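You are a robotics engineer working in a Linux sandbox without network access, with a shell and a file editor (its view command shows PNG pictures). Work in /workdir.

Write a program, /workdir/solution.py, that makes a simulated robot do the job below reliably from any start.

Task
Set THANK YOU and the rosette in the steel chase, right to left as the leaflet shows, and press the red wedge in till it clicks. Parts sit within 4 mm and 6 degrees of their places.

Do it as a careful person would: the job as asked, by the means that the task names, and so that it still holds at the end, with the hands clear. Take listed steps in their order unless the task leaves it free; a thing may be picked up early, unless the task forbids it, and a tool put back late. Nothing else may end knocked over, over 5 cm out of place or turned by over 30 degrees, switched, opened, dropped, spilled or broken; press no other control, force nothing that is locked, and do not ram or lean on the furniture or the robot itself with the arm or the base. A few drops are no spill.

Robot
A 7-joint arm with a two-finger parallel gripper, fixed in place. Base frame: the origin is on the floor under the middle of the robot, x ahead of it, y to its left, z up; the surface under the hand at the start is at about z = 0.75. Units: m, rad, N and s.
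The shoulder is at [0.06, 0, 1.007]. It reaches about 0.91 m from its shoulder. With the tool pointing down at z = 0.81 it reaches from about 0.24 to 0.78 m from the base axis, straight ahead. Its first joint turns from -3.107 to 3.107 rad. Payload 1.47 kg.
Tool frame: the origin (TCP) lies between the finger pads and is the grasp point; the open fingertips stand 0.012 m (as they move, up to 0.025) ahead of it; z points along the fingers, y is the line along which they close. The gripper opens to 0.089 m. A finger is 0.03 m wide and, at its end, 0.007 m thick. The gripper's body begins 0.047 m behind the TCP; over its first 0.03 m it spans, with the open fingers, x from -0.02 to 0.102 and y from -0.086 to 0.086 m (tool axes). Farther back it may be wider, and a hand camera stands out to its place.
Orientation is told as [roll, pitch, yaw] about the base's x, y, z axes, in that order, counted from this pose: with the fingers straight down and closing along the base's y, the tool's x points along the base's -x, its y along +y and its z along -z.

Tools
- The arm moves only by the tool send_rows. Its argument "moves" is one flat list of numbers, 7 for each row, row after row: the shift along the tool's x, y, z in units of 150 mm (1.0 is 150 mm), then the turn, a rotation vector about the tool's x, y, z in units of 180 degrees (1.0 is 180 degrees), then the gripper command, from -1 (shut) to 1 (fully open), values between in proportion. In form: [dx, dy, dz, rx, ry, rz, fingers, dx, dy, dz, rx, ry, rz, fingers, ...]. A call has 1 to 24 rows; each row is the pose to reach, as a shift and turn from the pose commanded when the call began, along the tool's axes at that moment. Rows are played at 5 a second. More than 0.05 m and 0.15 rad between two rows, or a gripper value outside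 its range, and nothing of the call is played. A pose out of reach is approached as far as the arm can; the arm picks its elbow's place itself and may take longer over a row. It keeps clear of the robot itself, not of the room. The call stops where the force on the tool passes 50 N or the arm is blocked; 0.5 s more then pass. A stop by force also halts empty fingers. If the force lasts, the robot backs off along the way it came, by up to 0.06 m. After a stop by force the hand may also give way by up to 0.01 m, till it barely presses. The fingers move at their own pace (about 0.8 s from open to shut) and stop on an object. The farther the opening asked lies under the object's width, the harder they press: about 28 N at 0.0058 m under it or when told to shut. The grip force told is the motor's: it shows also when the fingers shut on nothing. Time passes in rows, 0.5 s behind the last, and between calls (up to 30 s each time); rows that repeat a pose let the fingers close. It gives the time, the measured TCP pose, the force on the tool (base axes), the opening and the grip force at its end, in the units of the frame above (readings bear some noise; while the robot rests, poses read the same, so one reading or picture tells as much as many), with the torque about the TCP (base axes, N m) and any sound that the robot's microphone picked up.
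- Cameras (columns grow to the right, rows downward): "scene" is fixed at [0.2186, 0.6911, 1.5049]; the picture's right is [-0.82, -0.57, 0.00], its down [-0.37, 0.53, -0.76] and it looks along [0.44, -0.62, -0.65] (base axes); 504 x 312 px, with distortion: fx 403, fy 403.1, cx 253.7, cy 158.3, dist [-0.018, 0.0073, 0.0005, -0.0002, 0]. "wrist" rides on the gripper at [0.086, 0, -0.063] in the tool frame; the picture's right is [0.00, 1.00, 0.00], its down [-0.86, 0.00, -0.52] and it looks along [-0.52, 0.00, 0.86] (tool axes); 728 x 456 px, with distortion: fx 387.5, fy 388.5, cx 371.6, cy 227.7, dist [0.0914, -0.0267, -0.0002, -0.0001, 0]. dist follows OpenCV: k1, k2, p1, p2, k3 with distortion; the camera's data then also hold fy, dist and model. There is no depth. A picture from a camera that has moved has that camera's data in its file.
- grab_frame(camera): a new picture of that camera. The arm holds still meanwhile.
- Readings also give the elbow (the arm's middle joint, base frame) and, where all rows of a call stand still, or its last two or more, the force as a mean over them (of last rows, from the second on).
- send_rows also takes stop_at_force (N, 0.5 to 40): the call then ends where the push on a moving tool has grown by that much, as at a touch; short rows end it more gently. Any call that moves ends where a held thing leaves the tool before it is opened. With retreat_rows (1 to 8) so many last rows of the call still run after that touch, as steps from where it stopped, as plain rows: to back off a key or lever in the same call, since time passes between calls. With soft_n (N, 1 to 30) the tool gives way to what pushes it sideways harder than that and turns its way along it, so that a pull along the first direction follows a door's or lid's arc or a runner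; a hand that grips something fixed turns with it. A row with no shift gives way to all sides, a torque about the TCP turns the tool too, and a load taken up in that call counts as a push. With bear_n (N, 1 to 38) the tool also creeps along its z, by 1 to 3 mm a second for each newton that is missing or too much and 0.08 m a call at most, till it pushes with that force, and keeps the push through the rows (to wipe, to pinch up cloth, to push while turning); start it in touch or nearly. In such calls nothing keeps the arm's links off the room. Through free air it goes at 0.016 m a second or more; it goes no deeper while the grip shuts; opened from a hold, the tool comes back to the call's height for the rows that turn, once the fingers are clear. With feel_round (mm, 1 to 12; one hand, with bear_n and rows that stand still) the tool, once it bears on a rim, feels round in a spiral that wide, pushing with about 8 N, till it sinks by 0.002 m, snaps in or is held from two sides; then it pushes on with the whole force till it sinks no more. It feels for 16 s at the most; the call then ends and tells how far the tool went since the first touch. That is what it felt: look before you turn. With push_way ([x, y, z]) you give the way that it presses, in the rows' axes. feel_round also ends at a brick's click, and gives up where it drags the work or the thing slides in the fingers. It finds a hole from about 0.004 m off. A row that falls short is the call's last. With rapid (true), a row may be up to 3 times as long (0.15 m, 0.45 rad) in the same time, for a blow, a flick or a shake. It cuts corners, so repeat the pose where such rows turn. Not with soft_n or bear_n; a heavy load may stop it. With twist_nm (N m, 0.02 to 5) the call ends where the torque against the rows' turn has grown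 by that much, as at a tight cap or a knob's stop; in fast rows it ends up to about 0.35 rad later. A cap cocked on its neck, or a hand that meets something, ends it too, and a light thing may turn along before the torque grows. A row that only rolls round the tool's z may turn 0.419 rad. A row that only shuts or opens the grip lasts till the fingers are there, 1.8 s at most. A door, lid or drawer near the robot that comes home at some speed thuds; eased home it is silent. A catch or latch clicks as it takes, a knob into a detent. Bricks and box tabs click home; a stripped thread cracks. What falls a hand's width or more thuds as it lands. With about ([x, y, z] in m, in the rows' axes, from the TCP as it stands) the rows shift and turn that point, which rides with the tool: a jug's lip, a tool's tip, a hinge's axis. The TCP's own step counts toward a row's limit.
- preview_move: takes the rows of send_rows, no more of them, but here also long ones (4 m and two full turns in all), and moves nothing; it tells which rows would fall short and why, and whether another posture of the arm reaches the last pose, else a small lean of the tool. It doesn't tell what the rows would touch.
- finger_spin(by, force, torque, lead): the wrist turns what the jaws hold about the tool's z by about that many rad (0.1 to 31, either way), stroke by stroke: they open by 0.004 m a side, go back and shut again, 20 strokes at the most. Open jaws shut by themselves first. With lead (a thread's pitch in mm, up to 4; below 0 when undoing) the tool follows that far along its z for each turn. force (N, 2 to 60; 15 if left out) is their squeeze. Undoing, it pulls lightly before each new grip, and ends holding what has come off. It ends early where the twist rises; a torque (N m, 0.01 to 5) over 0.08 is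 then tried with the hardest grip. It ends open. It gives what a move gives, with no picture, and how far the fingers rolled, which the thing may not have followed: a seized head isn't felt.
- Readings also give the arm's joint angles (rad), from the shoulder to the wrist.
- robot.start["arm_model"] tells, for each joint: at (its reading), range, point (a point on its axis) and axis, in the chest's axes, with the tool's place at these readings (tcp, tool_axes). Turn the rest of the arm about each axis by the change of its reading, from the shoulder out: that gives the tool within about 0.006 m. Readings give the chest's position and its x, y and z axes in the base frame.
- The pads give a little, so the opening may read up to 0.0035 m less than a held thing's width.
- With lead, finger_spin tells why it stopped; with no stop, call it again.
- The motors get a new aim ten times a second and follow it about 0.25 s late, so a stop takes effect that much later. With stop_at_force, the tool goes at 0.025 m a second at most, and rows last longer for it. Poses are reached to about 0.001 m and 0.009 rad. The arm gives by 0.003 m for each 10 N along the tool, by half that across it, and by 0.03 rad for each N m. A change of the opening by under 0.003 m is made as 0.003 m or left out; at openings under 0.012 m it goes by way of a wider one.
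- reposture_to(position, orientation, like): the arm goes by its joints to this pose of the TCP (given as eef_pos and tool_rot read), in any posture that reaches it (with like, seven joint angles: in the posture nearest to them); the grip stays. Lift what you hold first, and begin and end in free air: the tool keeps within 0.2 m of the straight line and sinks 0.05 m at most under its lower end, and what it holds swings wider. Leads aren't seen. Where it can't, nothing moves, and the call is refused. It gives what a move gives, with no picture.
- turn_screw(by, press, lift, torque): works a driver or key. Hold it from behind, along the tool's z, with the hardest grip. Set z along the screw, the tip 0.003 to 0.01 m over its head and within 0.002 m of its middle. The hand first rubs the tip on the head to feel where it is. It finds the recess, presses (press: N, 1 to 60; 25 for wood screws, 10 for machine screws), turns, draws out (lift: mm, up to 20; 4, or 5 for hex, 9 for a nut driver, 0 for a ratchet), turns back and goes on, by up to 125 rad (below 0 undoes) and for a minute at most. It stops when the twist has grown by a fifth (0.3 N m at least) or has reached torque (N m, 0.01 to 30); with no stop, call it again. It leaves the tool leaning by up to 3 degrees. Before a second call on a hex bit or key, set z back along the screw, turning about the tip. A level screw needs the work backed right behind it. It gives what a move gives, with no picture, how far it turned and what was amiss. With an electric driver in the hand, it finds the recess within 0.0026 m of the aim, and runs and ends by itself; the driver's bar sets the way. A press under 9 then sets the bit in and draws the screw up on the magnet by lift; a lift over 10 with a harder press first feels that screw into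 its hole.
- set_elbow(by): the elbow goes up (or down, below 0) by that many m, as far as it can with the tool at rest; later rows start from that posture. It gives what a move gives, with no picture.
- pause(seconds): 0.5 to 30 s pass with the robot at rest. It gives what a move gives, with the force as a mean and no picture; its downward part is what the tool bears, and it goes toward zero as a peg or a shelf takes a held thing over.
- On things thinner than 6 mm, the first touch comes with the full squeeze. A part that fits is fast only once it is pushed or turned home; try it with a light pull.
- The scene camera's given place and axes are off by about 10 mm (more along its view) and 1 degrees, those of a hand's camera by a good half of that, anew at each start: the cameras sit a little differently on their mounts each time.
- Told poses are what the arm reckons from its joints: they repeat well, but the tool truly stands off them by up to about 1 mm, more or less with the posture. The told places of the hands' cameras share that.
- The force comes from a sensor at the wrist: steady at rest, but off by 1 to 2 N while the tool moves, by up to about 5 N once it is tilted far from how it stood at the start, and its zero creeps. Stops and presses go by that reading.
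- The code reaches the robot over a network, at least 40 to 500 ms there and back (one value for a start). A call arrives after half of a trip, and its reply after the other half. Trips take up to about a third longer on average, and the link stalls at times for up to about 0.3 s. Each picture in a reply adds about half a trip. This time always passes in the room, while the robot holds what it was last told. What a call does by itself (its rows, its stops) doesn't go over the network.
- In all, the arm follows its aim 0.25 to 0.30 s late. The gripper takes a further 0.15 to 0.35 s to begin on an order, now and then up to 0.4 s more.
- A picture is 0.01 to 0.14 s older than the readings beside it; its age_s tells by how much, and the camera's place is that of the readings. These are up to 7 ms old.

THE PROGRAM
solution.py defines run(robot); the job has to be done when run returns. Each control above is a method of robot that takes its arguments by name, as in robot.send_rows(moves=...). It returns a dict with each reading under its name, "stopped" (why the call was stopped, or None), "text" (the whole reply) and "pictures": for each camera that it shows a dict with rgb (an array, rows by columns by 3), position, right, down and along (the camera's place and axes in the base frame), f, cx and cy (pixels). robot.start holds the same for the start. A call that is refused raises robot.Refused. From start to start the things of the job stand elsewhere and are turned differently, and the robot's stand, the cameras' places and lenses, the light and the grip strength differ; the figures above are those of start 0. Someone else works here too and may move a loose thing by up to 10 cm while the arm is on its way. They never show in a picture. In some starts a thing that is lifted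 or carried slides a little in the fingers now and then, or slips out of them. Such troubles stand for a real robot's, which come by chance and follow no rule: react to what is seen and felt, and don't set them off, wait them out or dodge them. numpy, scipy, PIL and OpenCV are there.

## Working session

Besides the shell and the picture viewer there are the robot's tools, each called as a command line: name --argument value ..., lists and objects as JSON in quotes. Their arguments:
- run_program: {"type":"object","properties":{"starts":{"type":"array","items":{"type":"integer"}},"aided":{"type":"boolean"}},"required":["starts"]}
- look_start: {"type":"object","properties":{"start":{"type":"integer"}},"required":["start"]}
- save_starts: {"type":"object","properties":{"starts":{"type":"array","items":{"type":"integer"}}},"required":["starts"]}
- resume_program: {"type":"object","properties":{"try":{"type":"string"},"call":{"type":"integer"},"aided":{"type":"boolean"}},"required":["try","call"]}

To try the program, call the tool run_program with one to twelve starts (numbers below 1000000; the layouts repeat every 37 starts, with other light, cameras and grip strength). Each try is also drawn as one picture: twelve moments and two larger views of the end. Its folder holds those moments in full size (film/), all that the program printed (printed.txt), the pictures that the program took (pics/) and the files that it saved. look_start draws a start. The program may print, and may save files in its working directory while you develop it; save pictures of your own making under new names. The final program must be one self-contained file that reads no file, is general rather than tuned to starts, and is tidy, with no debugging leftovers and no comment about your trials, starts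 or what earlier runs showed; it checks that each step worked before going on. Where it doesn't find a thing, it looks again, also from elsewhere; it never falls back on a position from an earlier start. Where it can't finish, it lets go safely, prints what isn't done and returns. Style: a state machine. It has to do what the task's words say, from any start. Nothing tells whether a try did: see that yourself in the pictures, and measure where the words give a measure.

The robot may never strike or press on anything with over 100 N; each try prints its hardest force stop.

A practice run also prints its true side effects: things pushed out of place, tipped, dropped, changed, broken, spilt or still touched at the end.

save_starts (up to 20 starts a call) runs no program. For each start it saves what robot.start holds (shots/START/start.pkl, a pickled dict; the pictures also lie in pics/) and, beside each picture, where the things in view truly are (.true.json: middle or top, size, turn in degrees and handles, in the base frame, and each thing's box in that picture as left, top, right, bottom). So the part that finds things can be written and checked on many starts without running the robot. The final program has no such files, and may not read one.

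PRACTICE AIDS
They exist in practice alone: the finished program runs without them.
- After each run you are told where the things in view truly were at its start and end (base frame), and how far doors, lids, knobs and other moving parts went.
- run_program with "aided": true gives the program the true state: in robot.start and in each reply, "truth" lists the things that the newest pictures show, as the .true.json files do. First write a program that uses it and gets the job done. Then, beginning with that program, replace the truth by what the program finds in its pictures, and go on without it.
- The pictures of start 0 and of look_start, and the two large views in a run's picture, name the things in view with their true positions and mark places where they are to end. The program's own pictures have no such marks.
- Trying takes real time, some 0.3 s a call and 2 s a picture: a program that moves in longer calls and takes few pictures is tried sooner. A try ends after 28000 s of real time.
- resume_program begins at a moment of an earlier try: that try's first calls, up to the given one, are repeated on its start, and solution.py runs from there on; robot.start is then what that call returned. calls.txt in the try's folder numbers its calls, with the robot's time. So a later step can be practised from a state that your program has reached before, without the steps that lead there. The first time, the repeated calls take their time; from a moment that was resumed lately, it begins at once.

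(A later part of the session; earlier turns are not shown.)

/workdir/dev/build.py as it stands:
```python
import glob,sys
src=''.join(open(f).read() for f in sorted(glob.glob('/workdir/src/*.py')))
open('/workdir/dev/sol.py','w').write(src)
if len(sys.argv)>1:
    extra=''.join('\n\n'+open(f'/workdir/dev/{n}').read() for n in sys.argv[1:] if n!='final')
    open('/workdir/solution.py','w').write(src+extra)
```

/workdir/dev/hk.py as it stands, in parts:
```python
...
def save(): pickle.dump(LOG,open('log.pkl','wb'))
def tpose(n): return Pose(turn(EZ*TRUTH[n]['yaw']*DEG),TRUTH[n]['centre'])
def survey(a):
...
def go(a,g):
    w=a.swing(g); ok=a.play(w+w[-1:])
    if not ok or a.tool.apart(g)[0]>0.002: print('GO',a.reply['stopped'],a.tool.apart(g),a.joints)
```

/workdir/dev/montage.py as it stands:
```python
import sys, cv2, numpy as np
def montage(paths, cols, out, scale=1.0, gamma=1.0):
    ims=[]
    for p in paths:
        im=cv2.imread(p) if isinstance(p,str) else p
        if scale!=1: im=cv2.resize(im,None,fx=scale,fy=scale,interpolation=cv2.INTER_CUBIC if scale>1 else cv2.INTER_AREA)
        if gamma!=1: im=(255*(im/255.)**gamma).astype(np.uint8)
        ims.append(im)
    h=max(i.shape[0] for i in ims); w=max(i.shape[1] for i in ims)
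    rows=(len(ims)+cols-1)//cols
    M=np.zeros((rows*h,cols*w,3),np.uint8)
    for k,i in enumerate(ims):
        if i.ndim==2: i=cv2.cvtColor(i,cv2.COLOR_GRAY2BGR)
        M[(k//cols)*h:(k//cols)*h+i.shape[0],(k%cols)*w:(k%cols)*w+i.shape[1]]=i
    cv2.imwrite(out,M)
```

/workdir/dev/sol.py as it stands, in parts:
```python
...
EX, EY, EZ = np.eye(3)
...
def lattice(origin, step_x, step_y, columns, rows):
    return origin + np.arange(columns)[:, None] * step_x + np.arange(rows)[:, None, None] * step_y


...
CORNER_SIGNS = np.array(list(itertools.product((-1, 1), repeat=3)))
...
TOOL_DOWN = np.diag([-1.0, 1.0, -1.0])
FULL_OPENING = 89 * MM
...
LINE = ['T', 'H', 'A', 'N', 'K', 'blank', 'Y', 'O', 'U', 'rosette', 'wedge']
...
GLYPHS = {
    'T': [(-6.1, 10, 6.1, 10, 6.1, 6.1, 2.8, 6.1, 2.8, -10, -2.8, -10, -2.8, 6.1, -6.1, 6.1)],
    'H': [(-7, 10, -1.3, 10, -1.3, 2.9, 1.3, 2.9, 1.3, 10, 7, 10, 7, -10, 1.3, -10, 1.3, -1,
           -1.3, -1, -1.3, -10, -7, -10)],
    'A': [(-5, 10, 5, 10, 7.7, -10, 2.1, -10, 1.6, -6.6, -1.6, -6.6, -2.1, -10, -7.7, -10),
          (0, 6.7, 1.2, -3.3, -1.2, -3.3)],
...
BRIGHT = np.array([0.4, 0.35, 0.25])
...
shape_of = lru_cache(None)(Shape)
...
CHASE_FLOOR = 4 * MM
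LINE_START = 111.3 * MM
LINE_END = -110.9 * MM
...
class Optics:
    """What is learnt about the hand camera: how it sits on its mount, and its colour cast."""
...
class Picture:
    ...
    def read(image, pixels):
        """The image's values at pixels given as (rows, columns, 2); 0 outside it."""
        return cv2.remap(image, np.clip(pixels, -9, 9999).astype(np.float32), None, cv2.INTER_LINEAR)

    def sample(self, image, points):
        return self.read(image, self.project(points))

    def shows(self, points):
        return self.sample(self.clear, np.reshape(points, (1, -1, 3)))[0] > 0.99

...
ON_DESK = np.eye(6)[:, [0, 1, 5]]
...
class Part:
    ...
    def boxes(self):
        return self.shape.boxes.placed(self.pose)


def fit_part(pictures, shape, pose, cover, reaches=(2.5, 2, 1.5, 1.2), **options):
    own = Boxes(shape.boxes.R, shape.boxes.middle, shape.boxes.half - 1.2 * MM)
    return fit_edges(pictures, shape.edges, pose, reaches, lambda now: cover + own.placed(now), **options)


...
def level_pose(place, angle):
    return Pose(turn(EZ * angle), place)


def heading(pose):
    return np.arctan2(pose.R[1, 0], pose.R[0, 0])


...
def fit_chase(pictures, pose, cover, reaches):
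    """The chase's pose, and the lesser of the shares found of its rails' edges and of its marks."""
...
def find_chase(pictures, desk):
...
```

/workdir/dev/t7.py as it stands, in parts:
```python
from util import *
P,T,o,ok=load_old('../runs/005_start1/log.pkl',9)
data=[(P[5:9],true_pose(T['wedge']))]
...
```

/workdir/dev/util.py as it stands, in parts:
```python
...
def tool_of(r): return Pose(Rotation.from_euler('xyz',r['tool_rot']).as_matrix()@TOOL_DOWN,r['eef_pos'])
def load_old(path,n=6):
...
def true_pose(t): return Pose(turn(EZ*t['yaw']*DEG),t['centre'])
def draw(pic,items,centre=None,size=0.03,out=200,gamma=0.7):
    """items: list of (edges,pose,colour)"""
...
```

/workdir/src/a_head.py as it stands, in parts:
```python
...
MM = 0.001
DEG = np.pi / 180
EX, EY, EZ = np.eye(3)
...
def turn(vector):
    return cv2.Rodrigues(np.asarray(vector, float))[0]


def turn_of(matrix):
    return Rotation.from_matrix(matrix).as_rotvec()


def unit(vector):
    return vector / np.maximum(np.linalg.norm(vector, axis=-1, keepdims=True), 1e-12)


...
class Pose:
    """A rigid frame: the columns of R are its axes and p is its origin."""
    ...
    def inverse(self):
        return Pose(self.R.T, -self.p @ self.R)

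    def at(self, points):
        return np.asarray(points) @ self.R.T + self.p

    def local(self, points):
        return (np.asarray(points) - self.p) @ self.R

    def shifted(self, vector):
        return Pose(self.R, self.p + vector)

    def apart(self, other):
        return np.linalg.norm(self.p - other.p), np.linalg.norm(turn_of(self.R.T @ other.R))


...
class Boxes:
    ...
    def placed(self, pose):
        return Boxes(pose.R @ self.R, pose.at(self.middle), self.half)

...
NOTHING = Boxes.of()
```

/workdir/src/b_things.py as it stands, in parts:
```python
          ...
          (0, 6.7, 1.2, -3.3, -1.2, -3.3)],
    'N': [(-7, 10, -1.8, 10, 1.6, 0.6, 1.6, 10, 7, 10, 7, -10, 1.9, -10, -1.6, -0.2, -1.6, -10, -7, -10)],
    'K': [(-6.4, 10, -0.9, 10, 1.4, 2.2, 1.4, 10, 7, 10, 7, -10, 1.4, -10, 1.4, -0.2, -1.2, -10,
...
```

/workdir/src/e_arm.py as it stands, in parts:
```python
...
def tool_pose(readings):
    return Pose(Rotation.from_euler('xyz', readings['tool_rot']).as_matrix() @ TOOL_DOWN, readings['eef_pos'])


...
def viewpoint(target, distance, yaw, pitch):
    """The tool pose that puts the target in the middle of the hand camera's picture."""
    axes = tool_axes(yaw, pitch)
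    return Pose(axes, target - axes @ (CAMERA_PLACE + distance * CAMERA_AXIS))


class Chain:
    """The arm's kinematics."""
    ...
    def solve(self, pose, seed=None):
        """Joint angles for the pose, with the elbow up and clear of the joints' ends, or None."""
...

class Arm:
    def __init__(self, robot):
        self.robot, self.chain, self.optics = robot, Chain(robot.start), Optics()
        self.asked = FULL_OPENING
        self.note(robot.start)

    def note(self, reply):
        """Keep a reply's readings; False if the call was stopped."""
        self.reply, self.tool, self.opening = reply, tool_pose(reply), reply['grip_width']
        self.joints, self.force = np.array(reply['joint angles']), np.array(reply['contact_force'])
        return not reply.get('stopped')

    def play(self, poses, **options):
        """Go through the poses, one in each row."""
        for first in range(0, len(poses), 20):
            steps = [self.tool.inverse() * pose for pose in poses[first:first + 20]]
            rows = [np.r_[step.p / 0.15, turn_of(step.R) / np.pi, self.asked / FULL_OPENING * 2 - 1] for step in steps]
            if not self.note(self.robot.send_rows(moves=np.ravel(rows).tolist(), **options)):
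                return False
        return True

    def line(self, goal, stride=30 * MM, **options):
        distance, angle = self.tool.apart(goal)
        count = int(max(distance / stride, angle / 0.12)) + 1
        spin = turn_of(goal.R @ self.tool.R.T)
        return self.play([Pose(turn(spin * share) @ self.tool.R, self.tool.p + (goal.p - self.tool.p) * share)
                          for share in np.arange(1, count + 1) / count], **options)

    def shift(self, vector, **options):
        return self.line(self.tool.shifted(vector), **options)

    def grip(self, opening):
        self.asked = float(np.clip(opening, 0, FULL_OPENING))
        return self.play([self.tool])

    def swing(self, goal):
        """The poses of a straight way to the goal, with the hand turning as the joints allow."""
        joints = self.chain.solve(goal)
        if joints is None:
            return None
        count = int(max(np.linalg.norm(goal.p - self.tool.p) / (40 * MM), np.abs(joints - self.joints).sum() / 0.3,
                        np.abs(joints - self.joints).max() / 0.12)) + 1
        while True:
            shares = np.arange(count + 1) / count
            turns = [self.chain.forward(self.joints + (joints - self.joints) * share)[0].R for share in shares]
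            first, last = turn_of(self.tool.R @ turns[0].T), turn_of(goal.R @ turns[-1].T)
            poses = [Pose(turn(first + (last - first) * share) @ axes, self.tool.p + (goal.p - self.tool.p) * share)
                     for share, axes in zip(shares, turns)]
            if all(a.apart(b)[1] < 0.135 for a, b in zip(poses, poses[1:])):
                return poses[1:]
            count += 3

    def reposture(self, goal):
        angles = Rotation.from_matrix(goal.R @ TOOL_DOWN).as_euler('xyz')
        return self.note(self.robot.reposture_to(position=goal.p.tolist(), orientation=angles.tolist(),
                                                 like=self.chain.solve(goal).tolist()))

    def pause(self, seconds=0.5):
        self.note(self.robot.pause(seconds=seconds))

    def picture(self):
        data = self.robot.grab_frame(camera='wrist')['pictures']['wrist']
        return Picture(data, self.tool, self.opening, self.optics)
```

```bash
cd /workdir; python3 - <<'E'
s=open('src/e_arm.py').read()
i=s.index('class Arm:')
s=s[:i]+'''class Arm:
    """Moves and readings. aim is the commanded pose, which the tool follows within a dead band."""

    def __init__(self, robot):
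        self.robot, self.chain, self.optics = robot, Chain(robot.start), Optics()
        self.asked = FULL_OPENING
        self.note(robot.start)

    def note(self, reply, aim=None):
        """Keep a reply's readings; False if the call was stopped."""
        self.reply, self.tool, self.opening = reply, tool_pose(reply), reply['grip_width']
        self.joints, self.force = np.array(reply['joint angles']), np.array(reply['contact_force'])
        distance, angle = aim.apart(self.tool) if aim else (1, 1)
        self.aim = aim.towards(self.tool, 0.25) if distance < 2.5 * MM and angle < 0.025 else self.tool
        return not reply.get('stopped')

    def play(self, poses, **options):
        """Go through the poses, one in each row."""
        for first in range(0, len(poses), 20):
            start, batch = self.aim, poses[first:first + 20]
            steps = [start.inverse() * pose for pose in batch]
            rows = [np.r_[step.p / 0.15, turn_of(step.R) / np.pi, self.asked / FULL_OPENING * 2 - 1] for step in steps]
            reply, aim = self.robot.send_rows(moves=np.ravel(rows).tolist(), **options), batch[-1]
            if reply['stopped']:
                way = unit(aim.p - start.p)
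                aim = start.shifted(way * (way @ (reply['eef_pos'] - start.p))) if 'line' in reply['stopped'] else None
            if not self.note(reply, aim):
                return False
        return True

    def line(self, goal, stride=30 * MM, **options):
        distance, angle = self.aim.apart(goal)
        count = int(max(distance / stride, angle / 0.12)) + 1
        return self.play([self.aim.towards(goal, step / count) for step in range(1, count + 1)], **options)

    def shift(self, vector, **options):
        return self.line(self.aim.shifted(vector), **options)

    def settle(self, goal, good):
        """Come to the goal afresh from near by, until the dead band leaves the tool in a good pose."""
        for attempt in range(12):
            if good(self.tool) and self.aim.apart(goal)[0] < 0.4 * MM:
                break
            side = np.cos(2.4 * attempt)
            away = goal * Pose(turn(np.array([0.01, 0, 0.02]) * side), np.array([0, 2.5 * side, -2]) * MM)
            if not self.play([away, goal, goal]):
                return False
        return True

    def grip(self, opening):
        self.asked = float(np.clip(opening, 0, FULL_OPENING))
        return self.play([self.aim])
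'''+s[s.index('\n    def swing'):]
s=s.replace("self.note(self.robot.pause(seconds=seconds))","self.note(self.robot.pause(seconds=seconds), self.aim)")
s=s.replace("""        count = int(max(np.linalg.norm(goal.p - self.tool.p)""","""        count = int(max(np.linalg.norm(goal.p - self.aim.p)""").replace("turn_of(self.tool.R @ turns[0].T)","turn_of(self.aim.R @ turns[0].T)").replace("self.tool.p + (goal.p - self.tool.p) * share)\n                     for share, axes","self.aim.p + (goal.p - self.aim.p) * share)\n                     for share, axes")
open('src/e_arm.py','w').write(s)
s=open('src/a_head.py').read()
s=s.replace('''    def apart(self''','''    def towards(self, other, share):
        return Pose(self.R @ turn(turn_of(self.R.T @ other.R) * share), self.p + (other.p - self.p) * share)

    def apart(self''')
open('src/a_head.py','w').write(s)
E
cat > dev/ex4.py <<'E'
def f(v): return ' '.join(f'{x:.1f}' for x in np.ravel(v))
def rel(a,b):
    d=a.inverse()*b; return f(d.p*1e3)+' / '+f(turn_of(d.R)/DEG)
def run(robot):
    a=Arm(robot); P=survey(a); chase=find_chase(P,0.75); print('chase',chase.p,heading(chase)/DEG,TRUTH['steel chase'])
    x=LINE_START
    for n in LINE:
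        sh=shape_of(n); w=sh.half[0]*2
        pose,sup=fit_part(P,sh,tpose(n),NOTHING)
        pose=level_pose(pose.p,heading(pose))
        top=sh.half[2]; depth=0.010 if n!='blank' else 0.007
        best=None
        if n=='wedge': x=LINE_END+w+0.002
        place=Pose(p=(x-w/2,0,CHASE_FLOOR+top))
        for k in (0,1):
            G=Pose(turn(EZ*np.pi*k)@TOOL_DOWN,(w/2-0.016 if n!='wedge' else 0,0,top-depth+0.025))
            q=[a.chain.solve(pose*G),a.chain.solve(chase*place*G)]
            if q[0] is not None and q[1] is not None and (best is None or k==0): best=G
        G=best; g=pose*G
        a.asked=0.038
        go(a,g.shifted(0.06*EZ)); pic0=a.picture()
        p2,s2=fit_part([pic0],sh,pose,NOTHING,freedom=ON_DESK)
        g=p2*G
        a.line(g.shifted(0.02*EZ)); a.line(g,stop_at_force=8); a.grip(0); a.pause()
        H=a.tool.inverse()*p2; H=Pose(G.inverse().R,H.p*(1,0,1))
        a.shift(0.05*EZ)
        gap=0.006 if n!='wedge' else 0
        g=chase*Pose(p=-gap*EX)*place*H.inverse()
        go(a,g.shifted(0.05*EZ)); a.line(g.shifted((0.014 if n!='wedge' else 0.026)*EZ)); a.pause(); pic=a.picture()
        fr=np.zeros((6,4)); fr[:3,:3]=np.eye(3); fr[3:,3]=a.tool.R[:,1]
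        held,s3=fit_part([pic],sh,a.tool*H,NOTHING,freedom=fr)
        c2,s4=fit_chase([pic],chase,sh.boxes.placed(held),(2,1.5,1))
        print(n,'held',rel(a.tool*H,held),round(s3,2),'chase',rel(chase*place,c2*place),round(s4,2))
        H=a.tool.inverse()*held; g=c2*Pose(p=-gap*EX)*place*H.inverse(); up=g.shifted((0.013 if n!='wedge' else 0.026)*EZ)
        t=a.reply['time_s']; a.line(up)
        a.settle(up,lambda t:abs(c2.local((t*H).at(-top*EZ))[1])<0.0002 and abs(turn_of(t.R@up.R.T)[2])<0.007)
        e1=rel(up*H,a.tool*H); t=a.reply['time_s']-t
        ok=a.line(g.shifted(-0.004*EZ),stride=0.0012,stop_at_force=3)
        print('   settle',round(t),e1,'down',ok,rel(g*H,a.tool*H),a.force)
        a.picture()
        if n!='wedge':
            a.shift(0.001*EZ); g=c2*place*H.inverse(); g.p[2]=a.aim.p[2]
            ok=a.line(g,stride=0.0015,stop_at_force=3); print('   slide',ok,rel(g*H,a.tool*H),a.force)
        a.grip(0.036); a.shift(0.05*EZ); a.picture(); print('   truth',f(chase.local(TRUTH[n]['centre'])*1e3),TRUTH[n]['tilt'],TRUTH[n]['yaw'],'aim',f((x-w/2)*1e3))
        x-=w+0.0001
    a.grip(0); top=c2.at(place.p); top[2]=TRUTH['wedge']['centre'][2]+0.0178
    a.line(Pose(a.aim.R,top+0.035*EZ))
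    for F in (3,10,20,30,38):
        a.shift(-0.02*EZ,stride=0.002,stop_at_force=F); print(F,a.tool.p[2]-0.0245-0.75,a.force,[l for l in a.reply['text'].split('\n') if 'ound' in l or 'lick' in l])
        if 'click' in a.reply['text']: print(a.reply); break
    a.shift(0.1*EZ); a.picture()
    for y in (0,1.5): go(a,viewpoint(chase.p,0.24,y,0.5)); a.picture()
    save()
E
python3 dev/build.py hk.py ex4.py
```

```text
(no output)
```

run_program --starts '[3]' --aided true

```text
start 3: the program ran to its end; ended at 447 s after 277 calls; force stops 0; side effects: none; picture: runs/013_start3/film.png
truly, at the start (base frame, m): steel chase middle [0.458, 0.225, 0.757], turned 92.0 degrees; letter t block middle [0.593, 0.091, 0.77], turned -158.0 degrees; letter h block middle [0.698, 0.151, 0.77], turned -87.0 degrees; letter a block middle [0.699, 0.243, 0.77], turned -153.0 degrees; letter n block middle [0.703, 0.047, 0.77], turned -87.0 degrees; letter k block middle [0.701, 0.099, 0.77], turned -87.0 degrees; blank space block middle [0.654, 0.112, 0.768], turned 56.0 degrees; letter y block middle [0.581, 0.249, 0.77], turned -87.0 degrees; letter o block middle [0.637, 0.252, 0.77], turned -87.0 degrees; letter u block middle [0.647, 0.044, 0.77], turned -87.0 degrees; rosette block middle [0.583, 0.197, 0.77], turned -87.0 degrees; locking wedge middle [0.591, 0.041, 0.776], turned -87.0 degrees; invoice middle [0.605, -0.075, 0.75], its own corners [[0.496, -0.007, 0.75], [0.504, -0.154, 0.75], [0.714, -0.144, 0.75], [0.706, 0.004, 0.75]], 100% lying open; rocker blotter middle [0.53, -0.265, 0.778], turned -84.0 degrees; phrase stamp middle [0.63, -0.235, 0.794], turned -95.0 degrees; letter s block middle [0.642, 0.148, 0.77], turned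 -87.0 degrees
truly, at the end (base frame, m): steel chase middle [0.458, 0.225, 0.757], turned 92.0 degrees; letter t block middle [0.454, 0.327, 0.766], turned 92.0 degrees; letter h block middle [0.455, 0.308, 0.766], turned 92.0 degrees; letter a block middle [0.456, 0.287, 0.766], turned 92.0 degrees; letter n block middle [0.457, 0.267, 0.766], turned 92.0 degrees; letter k block middle [0.457, 0.247, 0.766], turned 92.0 degrees; blank space block middle [0.458, 0.231, 0.764], turned 92.0 degrees; letter y block middle [0.459, 0.215, 0.766], turned 92.0 degrees; letter o block middle [0.459, 0.194, 0.766], turned 92.0 degrees; letter u block middle [0.46, 0.174, 0.766], turned 92.0 degrees; rosette block middle [0.461, 0.15, 0.766], turned 91.0 degrees; locking wedge middle [0.462, 0.124, 0.772], turned 92.0 degrees; letter r block middle [0.639, 0.2, 0.77], turned -87.0 degrees; letter s block middle [0.642, 0.148, 0.77], turned -87.0 degrees; type board middle [0.642, 0.148, 0.755], turned -87.0 degrees; letter e block middle [0.695, 0.203, 0.77], turned -87.0 degrees
truly, parts that move: red ink pad lid turns from 0 (shut) to 125 (open) degrees: -0 at the start, -0 to -0 on the way, -0 at the end
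 -0.1 -0.0 [-0.3 -0.1  0.3]
   slide True -0.4 0.2 0.1 / 0.0 0.0 -0.0 [-0.6 -1.   0. ]
   truth 63.3 1.4 16.0 0 92.0 aim 63.2
N held 0.3 -0.2 -0.7 / -0.0 -7.4 0.0 0.36 chase 1.7 0.4 0.0 / 0.0 0.0 0.1 0.87
   settle 12 0.1 0.1 0.2 / -0.1 0.3 -0.2 down False -0.0 0.5 1.9 / -0.1 0.3 -0.2 [-0.8 -0.4  0.1]
   slide False -1.9 0.4 -0.4 / 0.2 -0.2 0.1 [-1.3 -0.6 -0.2]
   truth 40.3 1.2 16.0 0 92.0 aim 42.8
K held 0.6 -0.3 1.4 / -0.0 -3.6 -0.0 0.51 chase -0.0 0.6 0.0 / 0.0 0.0 -0.0 0.87
   settle 1 -0.1 -0.2 0.2 / 0.1 0.1 -0.1 down False 0.2 0.0 5.7 / 0.1 0.1 0.1 [-0.5 -0.3  0.3]
   slide True 0.2 0.3 0.4 / -0.2 -0.1 0.1 [-0.5 -0.4  0.2]
   truth 20.3 0.9 16.0 0 92.0 aim 22.9
blank held -0.2 -0.4 -1.1 / -0.0 -3.9 -0.0 0.77 chase 0.5 0.5 0.0 / 0.0 0.0 0.1 0.88
   settle 8 -0.3 -0.0 0.2 / -0.0 0.3 0.1 down False 0.0 -0.1 -1.2 / -0.0 0.3 0.1 [-0.6 -0.2  0.4]
   slide True -0.2 -0.1 -0.5 / -0.1 -0.3 0.1 [-1.4 -0.8  0.4]
   truth 5.3 1.4 14.0 0 92.0 aim 6.9
Y held -0.3 -0.4 -0.2 / -0.0 0.5 -0.0 0.93 chase 0.7 0.7 0.0 / 0.0 0.0 -0.1 0.89
   settle 3 0.4 0.1 0.3 / -0.1 0.2 -0.1 down False 0.3 -0.1 -0.7 / -0.1 0.2 -0.1 [-0.6 -0.1  0.6]
   slide True -0.6 -0.4 -0.2 / 0.2 -0.2 -0.1 [-0.5 -1.   0.2]
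   truth -8.7 0.9 16.0 0 92.0 aim -9.1
O held -0.7 -0.8 0.0 / -0.0 0.3 0.0 0.93 chase 0.6 0.7 0.0 / 0.0 0.0 -0.0 0.91
   settle 5 0.9 -0.1 0.4 / -0.1 -0.2 -0.1 down False -0.3 -0.1 -0.2 / -0.1 -0.2 -0.1 [-0.2 -0.3  0.4]
   slide True -0.8 0.1 -0.2 / 0.4 0.2 -0.1 [-0.7 -1.   0.2]
   truth -29.7 1.7 16.0 0 92.0 aim -29.4
U held 0.4 -0.8 1.1 / -0.0 4.8 0.0 0.53 chase 0.3 0.5 0.0 / 0.0 0.0 0.1 0.89
   settle 4 0.3 -0.2 -0.3 / 0.1 0.1 -0.1 down False 0.3 -0.4 4.3 / 0.0 0.0 -0.1 [-0.2  0.1  0.4]
   slide True -0.1 0.5 -0.1 / 0.0 0.1 -0.1 [-0.2 -0.9 -0.4]
   truth -49.7 1.4 16.0 0 91.0 aim -49.7
rosette held -0.6 0.0 -0.2 / -0.0 -0.6 0.0 0.76 chase 0.3 0.8 0.0 / 0.0 0.0 0.2 0.93
   settle 3 -0.6 -0.1 -0.0 / -0.3 -0.0 -0.1 down False -0.3 0.1 8.0 / -0.3 -0.0 -0.1 [-0.3 -0.2 -0.2]
   slide True -0.7 0.1 0.1 / 0.4 -0.1 -0.2 [-0.2 -1.1 -0.1]
   truth -73.7 1.3 16.0 0 91.0 aim -72.9
wedge held -0.1 -0.5 -1.0 / -0.0 0.7 0.0 0.85 chase 0.1 0.8 0.0 / 0.0 0.0 -0.0 0.95
   settle 1 -0.5 -0.0 -0.0 / -0.2 -0.1 0.1 down False 0.1 -0.2 7.8 / -0.2 -0.1 0.1 [-0.1  0.1 -0.5]
   truth -99.7 2.2 23.0 0 92.0 aim -99.1
3 0.0413 [-0.3  0.   0.4] []
10 0.0413 [-0.5 -0.7  1.3] []
20 0.040000000000000036 [-1.4 -0.2  1.1] []
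30 0.040000000000000036 [-1.5 -0.2  1.3] []
38 0.040000000000000036 [-1.   0.   1.4] []
```

```bash
cd /workdir; cut -c1-190 runs/013_start3/printed.txt | head -14; tail -22 runs/013_start3/calls.txt | cut -c1-260; cd dev; python3 - <<'E'
import pickle,cv2,numpy as np
from montage import montage
L=pickle.load(open('../runs/013_start3/log.pkl','rb'))
ims=[r['pictures']['wrist']['rgb'][:,:,::-1].copy() for r in L[-6:]]
montage(ims,2,'/tmp/m.png',1.0,0.65)
E
```

```text
calib True [-0.0048 -0.0058  0.0056  0.0044  0.002  -0.0005]
chase [0.4596 0.2237 0.75  ] 92.0421591781462 {'name': 'steel chase', 'centre': [0.458, 0.225, 0.757], 'size': [0.248, 0.061, 0.014], 'yaw': 92.0, 'tilt': 0, 'foot_top_z': [0.75, 0.764]}
T held 0.8 -0.6 -0.1 / 0.0 -0.1 -0.0 0.81 chase -0.3 0.7 0.0 / 0.0 0.0 0.3 0.91
   settle 3 0.4 0.2 -0.0 / -0.1 0.2 -0.0 down False 0.3 0.3 -0.7 / -0.1 0.2 -0.0 [-0.2  0.   0.2]
   slide True 0.4 0.4 0.1 / 0.2 -0.2 -0.0 [-0.1  0.1  0. ]
   truth 101.4 2.0 16.0 0 92.0 aim 102.4
H held -0.4 -0.6 -2.4 / -0.0 0.3 0.0 0.96 chase -1.9 0.6 0.0 / 0.0 0.0 0.2 0.88
   settle 8 0.1 -0.2 0.0 / 0.2 -0.3 0.3 down False -0.0 0.5 -0.8 / 0.1 -0.1 0.0 [-0.3 -0.1  0.3]
   slide True -0.3 0.4 -0.2 / 0.1 -0.1 0.1 [-0.4 -0.1 -0.2]
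   truth 81.4 1.7 16.0 0 92.0 aim 83.6
A held 0.7 -0.7 -1.0 / 0.0 0.8 -0.0 0.95 chase 1.1 0.5 0.0 / 0.0 0.0 0.2 0.87
   settle 1 0.6 0.2 -0.9 / -0.0 -0.1 -0.0 down False 0.4 -0.0 -1.1 / -0.0 -0.1 -0.0 [-0.3 -0.1  0.3]
   slide True -0.4 0.2 0.1 / 0.0 0.0 -0.0 [-0.6 -1.   0. ]
   truth 63.3 1.4 16.0 0 92.0 aim 63.2
256 410.9 s pause
257 411.1 s grab_frame
258 412.2 s send_rows
259 416.5 s send_rows
260 416.7 s grab_frame
261 418.5 s send_rows
262 419.7 s send_rows
263 419.9 s grab_frame
264 421.4 s send_rows
265 422.6 s send_rows
266 424.8 s send_rows
267 426.4 s send_rows
268 428.7 s send_rows
269 431.3 s send_rows
270 434.2 s send_rows
271 435.7 s send_rows
272 436.1 s grab_frame
273 440.2 s send_rows
274 440.4 s grab_frame
275 445.2 s send_rows
276 447.1 s send_rows
277 447.3 s grab_frame
```

View /tmp/m.png

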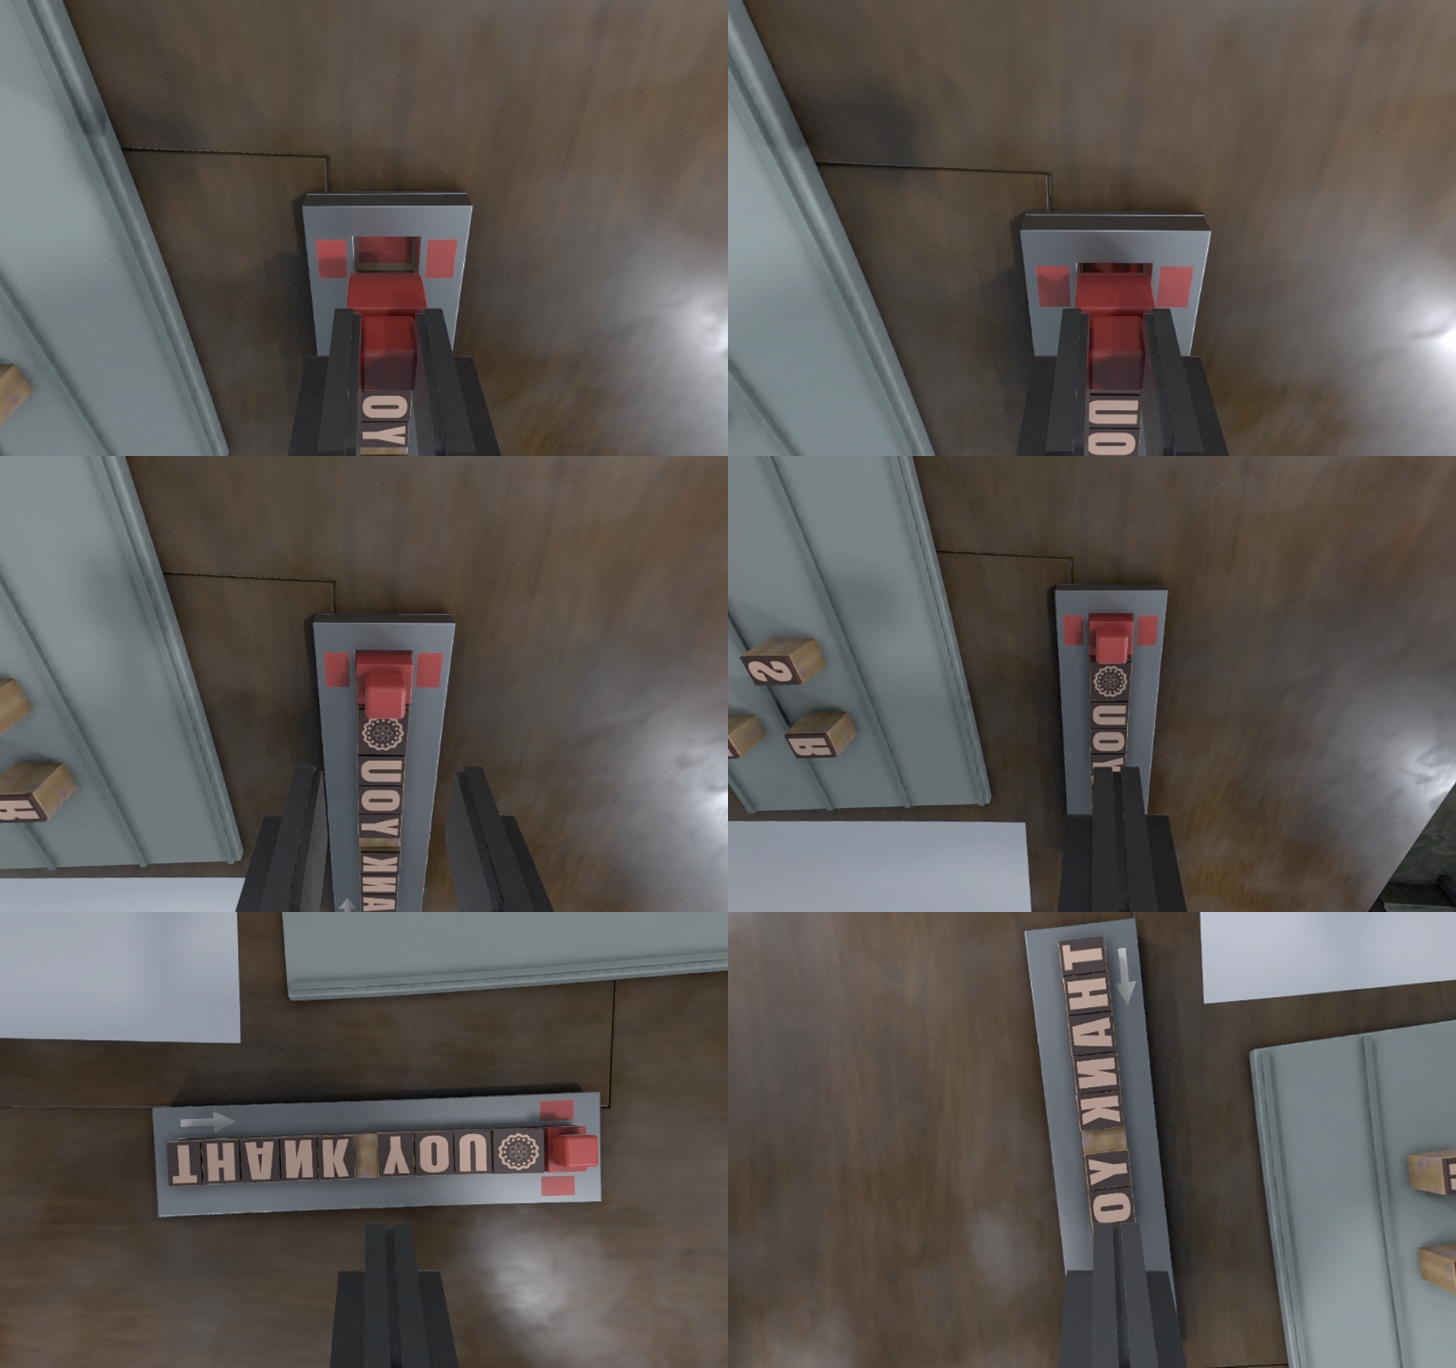

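```bash
cd /workdir; cat > dev/ex5.py <<'E'
def run(robot):
    a=Arm(robot); a.asked=0
    print(a.tool.p)
    for F in (5,10,20,30):
        a.shift(-0.02*EZ,stride=0.002,stop_at_force=F); print({k:v for k,v in a.reply.items() if k not in('text','truth','pictures','joint angles','chest axes','chest position','elbow')})
    print(a.reply['text'])
E
python3 dev/build.py hk.py ex5.py; cd dev; cat > t9.py <<'E'
from util import *
L=pickle.load(open('../runs/013_start3/log.pkl','rb'))
o=Optics(); o.mount=L[-1]['mount']; o.margin=7
ims=[]
for k,n in enumerate(LINE):
    for j in (1,2):
        r=L[6+4*k+j]; p=Picture(r['pictures']['wrist'],tool_of(r['state']),r['state']['grip_width'],o)
        im=draw(p,[],p.tool.at((0,0,0.025)),0.03,230,0.55)
        ims.append(im)
montage(ims,6,'/tmp/m.png')
E
python3 t9.py
```

```text
(no output)
```

resume_program --try "013_start3" --call 265 --aided true

```text
start 3: the program ran to its end; ended at 432 s after 4 calls; force stops 0; side effects: type wedge is still touched; picture: runs/014_start3/film.png
truly, at the start (base frame, m): steel chase middle [0.458, 0.225, 0.757], turned 92.0 degrees; letter t block middle [0.593, 0.091, 0.77], turned -158.0 degrees; letter h block middle [0.698, 0.151, 0.77], turned -87.0 degrees; letter a block middle [0.699, 0.243, 0.77], turned -153.0 degrees; letter n block middle [0.703, 0.047, 0.77], turned -87.0 degrees; letter k block middle [0.701, 0.099, 0.77], turned -87.0 degrees; blank space block middle [0.654, 0.112, 0.768], turned 56.0 degrees; letter y block middle [0.581, 0.249, 0.77], turned -87.0 degrees; letter o block middle [0.637, 0.252, 0.77], turned -87.0 degrees; letter u block middle [0.647, 0.044, 0.77], turned -87.0 degrees; rosette block middle [0.583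, 0.197, 0.77], turned -87.0 degrees; locking wedge middle [0.591, 0.041, 0.776], turned -87.0 degrees; invoice middle [0.605, -0.075, 0.75], its own corners [[0.496, -0.007, 0.75], [0.504, -0.154, 0.75], [0.714, -0.144, 0.75], [0.706, 0.004, 0.75]], 100% lying open; rocker blotter middle [0.53, -0.265, 0.778], turned -84.0 degrees; phrase stamp middle [0.63, -0.235, 0.794], turned -95.0 degrees; letter s block middle [0.642, 0.148, 0.77], turned -87.0 degrees
truly, at the end (base frame, m): steel chase middle [0.458, 0.225, 0.757], turned 92.0 degrees; letter t block middle [0.454, 0.327, 0.766], turned 92.0 degrees; letter h block middle [0.455, 0.308, 0.766], turned 92.0 degrees; letter a block middle [0.456, 0.287, 0.766], turned 92.0 degrees; letter n block middle [0.457, 0.267, 0.766], turned 92.0 degrees; letter k block middle [0.457, 0.247, 0.766], turned 92.0 degrees; blank space block middle [0.458, 0.231, 0.764], turned 92.0 degrees; letter y block middle [0.459, 0.215, 0.766], turned 92.0 degrees; letter o block middle [0.459, 0.194, 0.766], turned 92.0 degrees; letter u block middle [0.46, 0.174, 0.766], turned 92.0 degrees; rosette block middle [0.461, 0.15, 0.766], turned 91.0 degrees; locking wedge middle [0.462, 0.124, 0.772], turned 93.0 degrees; letter s block middle [0.642, 0.148, 0.77], turned -87.0 degrees; type board middle [0.642, 0.148, 0.755], turned -87.0 degrees; letter r block middle [0.639, 0.2, 0.77], turned -87.0 degrees; letter e block middle [0.695, 0.203, 0.77], turned -87.0 degrees
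truly, parts that move: red ink pad lid turns from 0 (shut) to 125 (open) degrees: -0 at the start, -0 to -0 on the way, -0 at the end
22, -4.887], 'stopped in row 9': "the force on the tool changed by as much as was asked; the commanded pose now lies on the row's line, as far along as the tool got"}
{'stopped': "stopped in row 5: the force on the tool changed by as much as was asked; the commanded pose now lies on the row's line, as far along as the tool got", 'time_s': 426.8, 'eef_pos': [0.4634, 0.1248, 0.8158], 'tool_rot': [-0.007, -0.012, 1.609], 'contact_force': [-0.4, -0.2, 1.2], 'torque': [-0.07, -0.06, 0.0], 'grip_width': 0.0, 'grip_force': 22.3, "joints allow a turn about the tool's z of": [1.222, -4.887], 'stopped in row 5': "the force on the tool changed by as much as was asked; the commanded pose now lies on the row's line, as far along as the tool got"}
{'stopped': "stopped in row 7: the force on the tool changed by as much as was asked; the commanded pose now lies on the row's line, as far along as the tool got", 'time_s': 429.0, 'eef_pos': [0.4636, 0.1252, 0.8146], 'tool_rot': [-0.003, -0.012, 1.607], 'contact_force': [-0.4, -0.3, 1.1], 'torque': [-0.09, -0.02, -0.01], 'grip_width': 0.0, 'grip_force': 22.6, "joints allow a turn about the tool's z of": [1.222, -4.887], 'heard': 'snap', 'stopped in row 7': "the force on the tool changed by as much as was asked; the commanded pose now lies on the row's line, as far along as the tool got"}
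{'stopped': "stopped in row 9: the force on the tool changed by as much as was asked; the commanded pose now lies on the row's line, as far along as the tool got", 'time_s': 431.6, 'eef_pos': [0.4639, 0.1251, 0.8146], 'tool_rot': [-0.002, -0.014, 1.608], 'contact_force': [-2.5, 0.3, 3.5], 'torque': [-0.07, 0.1, -0.03], 'grip_width': 0.0, 'grip_force': 22.9, "joints allow a turn about the tool's z of": [1.222, -4.887], 'stopped in row 9': "the force on the tool changed by as much as was asked; the commanded pose now lies on the row's line, as far along as the tool got"}
time_s: 431.6
eef_pos: [0.4639, 0.1251, 0.8146]
tool_rot: [-0.002, -0.014, 1.608]
contact_force: [-2.5, 0.3, 3.5]
torque: [-0.07, 0.1, -0.03]
grip_width: 0.0
grip_force: 22.9
joint angles: [0.333, 0.101, -0.037, 2.414, 0.028, 0.621, 1.808]
elbow: [0.1379, 0.0251, 1.2928]
joints allow a turn about the tool's z of: [1.222, -4.887]
chest position: [-0.0, -0.0001, 1.0071]
chest axes: [[1.0, 0.0, 0.0], [0.0, 1.0, 0.0], [0.0, 0.0, 1.0]]
stopped in row 9: the force on the tool changed by as much as was asked; the commanded pose now lies on the row's line, as far along as the tool got
```

View /tmp/m.png

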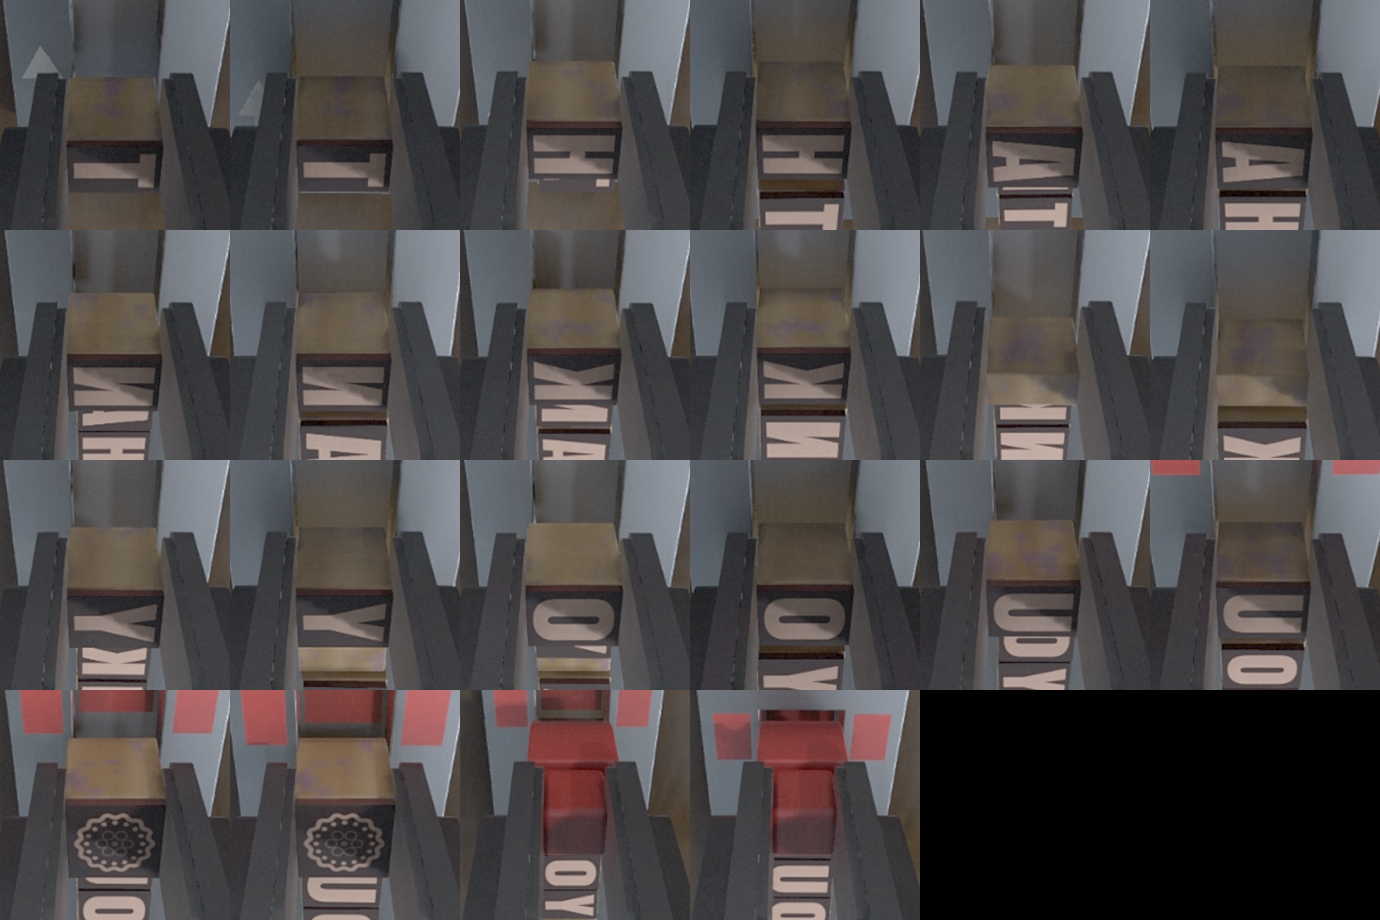

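```bash
cd /workdir/dev; python3 - <<'E'
import json,glob
zs=set()
for f in glob.glob('/workdir/shots/*/pics/*.true.json'):
    d=json.load(open(f))
    for t in (d if isinstance(d,list) else d.get('things',d)):
        if t['name'] in('steel chase','type board'): zs.add((t['name'],t['centre'][2]))
print(zs)
E
cat > t10.py <<'E'
from util import *
acc={}
def add(n,pic,pose,w):
    g=pose.at(lattice(np.array([-14,14,11.6])*MM,EX*0.1*MM,-EY*0.1*MM,281,281))
    v=pic.sample(pic.raw.astype(np.float32),g)@BRIGHT; v=v/np.percentile(v[40:-40,70:-70],92)
    acc.setdefault(n,[]).append((v,w))
for run in ['006_start0','006_start2','006_start11','006_start24','006_start30','006_start35','013_start3','005_start1']:
    L=pickle.load(open(f'../runs/{run}/log.pkl','rb'))
    try: P,T,o,ok=load_old(f'../runs/{run}/log.pkl')
    except Exception as e: print(run,e); continue
    if not ok: print(run,'nocal'); continue
    for r,p in zip(L,P):
        for t in r.get('truth',[]):
            n=t['name'].replace('letter ','').replace(' block',''); n=n.upper() if len(n)==1 else n
            if n not in GLYPHS or t['tilt']>2: continue
            pose=true_pose(t); s=p.eye-pose.p
            if unit(s)[2]<0.75 or np.linalg.norm(s)>0.33 or not p.shows(pose.at(CORNER_SIGNS*0.014)).all(): continue
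            sh=shape_of(n); q,sup=fit_part([p],sh,pose,NOTHING,reaches=(3,2,1.5,1,0.8),freedom=ON_DESK)
            if sup>0.55: add(n,p,q,(0.2/np.linalg.norm(s))**4)
ims=[]
for n,l in acc.items():
    m=sum(v*w for v,w in l)/sum(w for v,w in l); print(n,len(l),end='; ')
    np.save(f'/tmp/glyph_{n}.npy',m)
    im=cv2.cvtColor(cv2.resize(np.clip(m*230,0,255).astype(np.uint8),None,fx=1.2,fy=1.2),cv2.COLOR_GRAY2BGR)
    for ring in GLYPHS[n]:
        cv2.polylines(im,[np.round((np.reshape(ring,(-1,2))*(10,-10)+140.5)*1.2).astype(np.int32)],True,(0,0,255),1)
    ims.append(im)
montage(ims,4,'/tmp/m.png')
E
python3 t10.py
```

```text
{('steel chase', 0.757), ('type board', 0.755)}
H 27; A 23; K 32; rosette 21; E 26; T 27; U 36; S 30; R 21; N 18; O 21; Y 27; 
```

View /tmp/m.png

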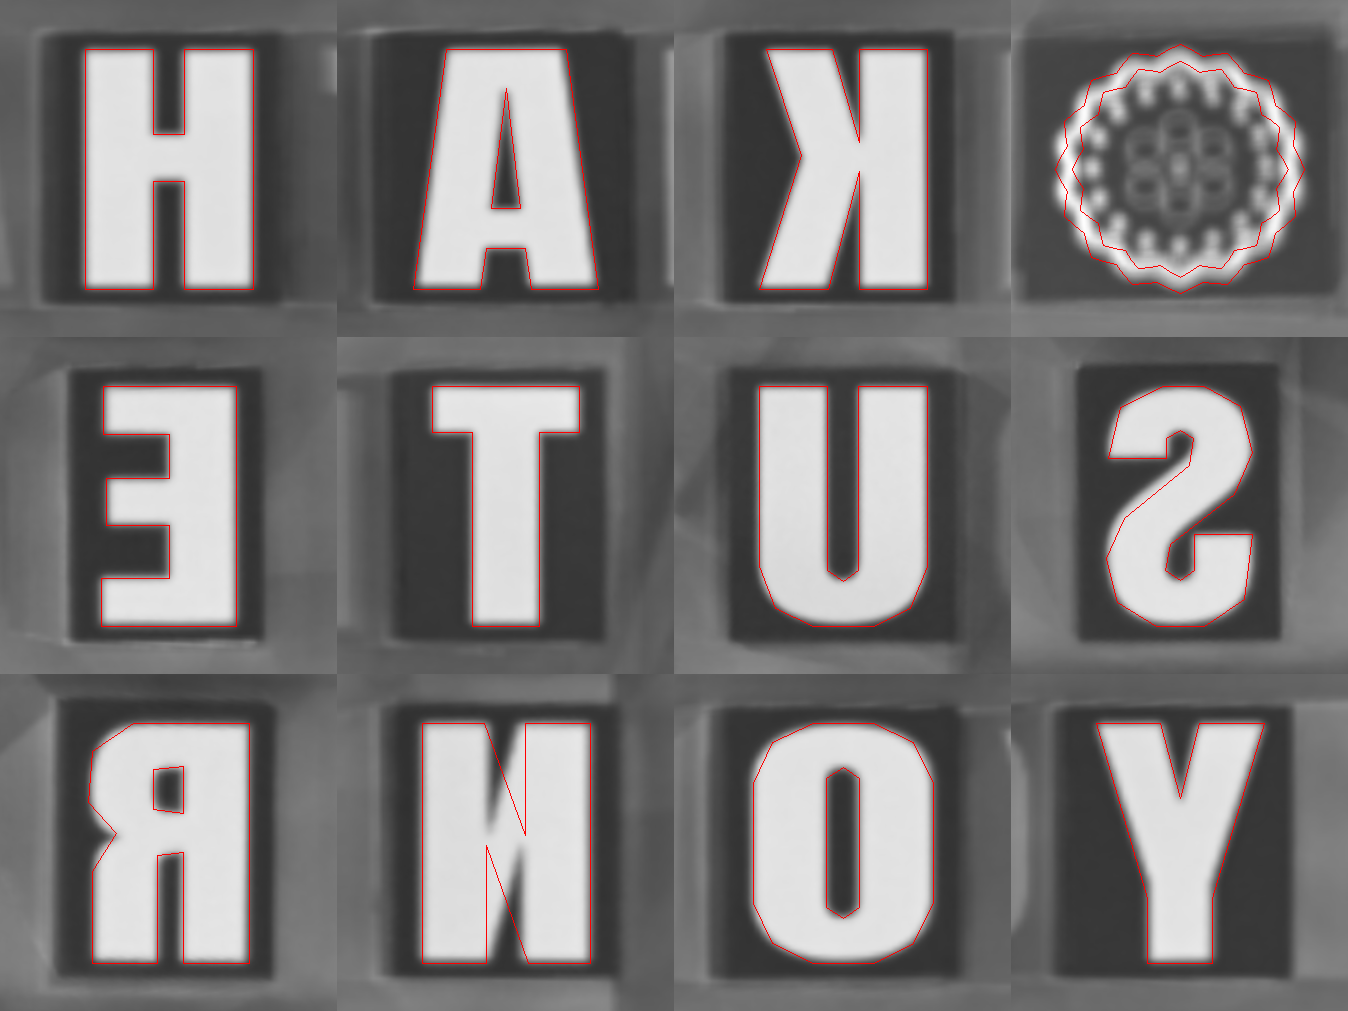

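```bash
cd /workdir; python3 - <<'E'
s=open('src/b_things.py').read()
s=s.replace("'N': [(-7, 10, -1.8, 10, 1.6, 0.6, 1.6, 10, 7, 10, 7, -10, 1.9, -10, -1.6, -0.2, -1.6, -10, -7, -10)],","'N': [(-7, 10, -1.5, 10, -1.5, 0.2, 1.4, 10, 7, 10, 7, -10, 1.5, -10, 1.5, 0.2, -1.7, -10, -7, -10)],")
open('src/b_things.py','w').write(s)
E
python3 dev/build.py; cd dev; python3 t10.py; python3 - <<'E'
import numpy as np,cv2
from montage import montage
ims=[]
for n in ('N','O','rosette','H'):
    m=np.load(f'/tmp/glyph_{n}.npy'); d=m-m[::-1,::-1]
    ims+=[np.clip(m*230,0,255).astype(np.uint8),np.clip(128+d*400,0,255).astype(np.uint8)]
    if n=='N':
        for y in (9,7,5,3,1,0,-1,-3,-5,-7,-9):
            r=m[140-y*10,100:181]; dark=np.clip((1-r)/0.77,0,1); print(y,round(dark.sum()/10,2),round(((np.arange(81)-40)*dark).sum()/dark.sum()/10,2))
montage(ims,4,'/tmp/m.png')
E
```

```text
H 27; A 23; K 32; rosette 21; E 26; T 27; U 36; S 30; R 21; N 22; O 21; Y 27; 9 2.31 -0.31
7 1.83 -0.55
5 1.32 -0.76
3 0.85 -0.9
1 0.41 -0.69
0 0.32 -0.04
-1 0.57 0.49
-3 1.03 0.62
-5 1.59 0.51
-7 2.11 0.29
-9 2.62 0.05
```

View /tmp/m.png

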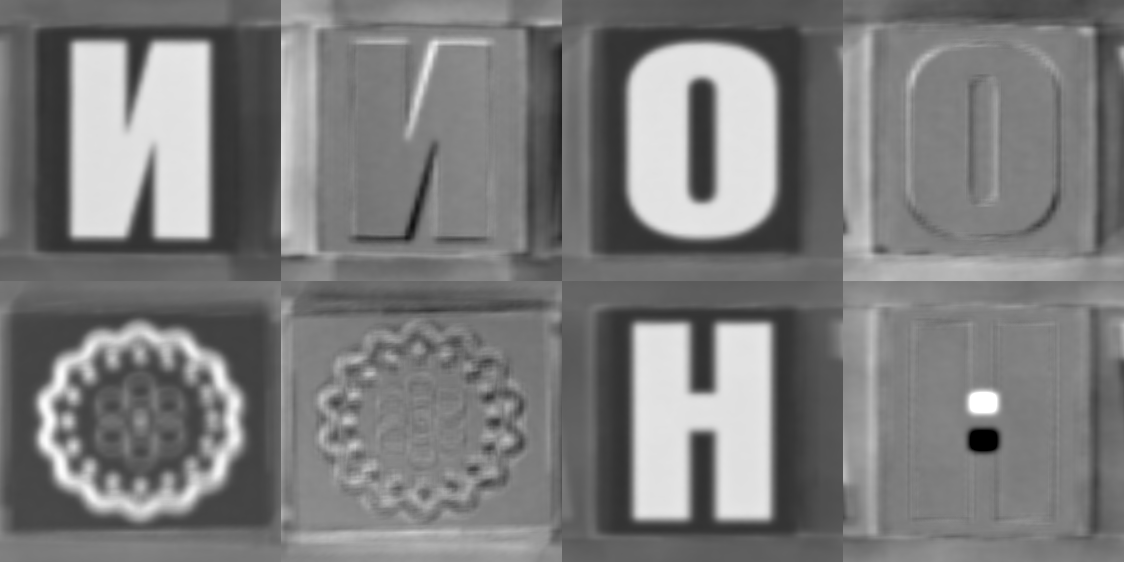

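```bash
cd /workdir; cat > dev/ex5.py <<'E'
def run(robot):
    a=Arm(robot); P=survey(a); out=[]
    for n in LINE+['S']:
        sh=shape_of(n)
        pose,sup=fit_part(P,sh,tpose(n),NOTHING); pose=level_pose(pose.p,heading(pose))
        for k in (1,3):
            g=pose*Pose(turn(EZ*np.pi/2*k)@TOOL_DOWN,(0,0,0.022 if n!='wedge' else 0.018))
            if a.chain.solve(g) is not None: break
        a.asked=sh.half[0]*2+0.008
        go(a,g.shifted(0.06*EZ)); a.line(g,stop_at_force=8); a.grip(0); a.pause(); w=a.opening; a.pause(); out.append(f'{n} {w*1e3:.1f} {a.opening*1e3:.1f}'); a.grip(sh.half[0]*2+0.008); a.shift(0.06*EZ)
    print(out)
E
python3 dev/build.py hk.py ex5.py
```

```text
(no output)
```

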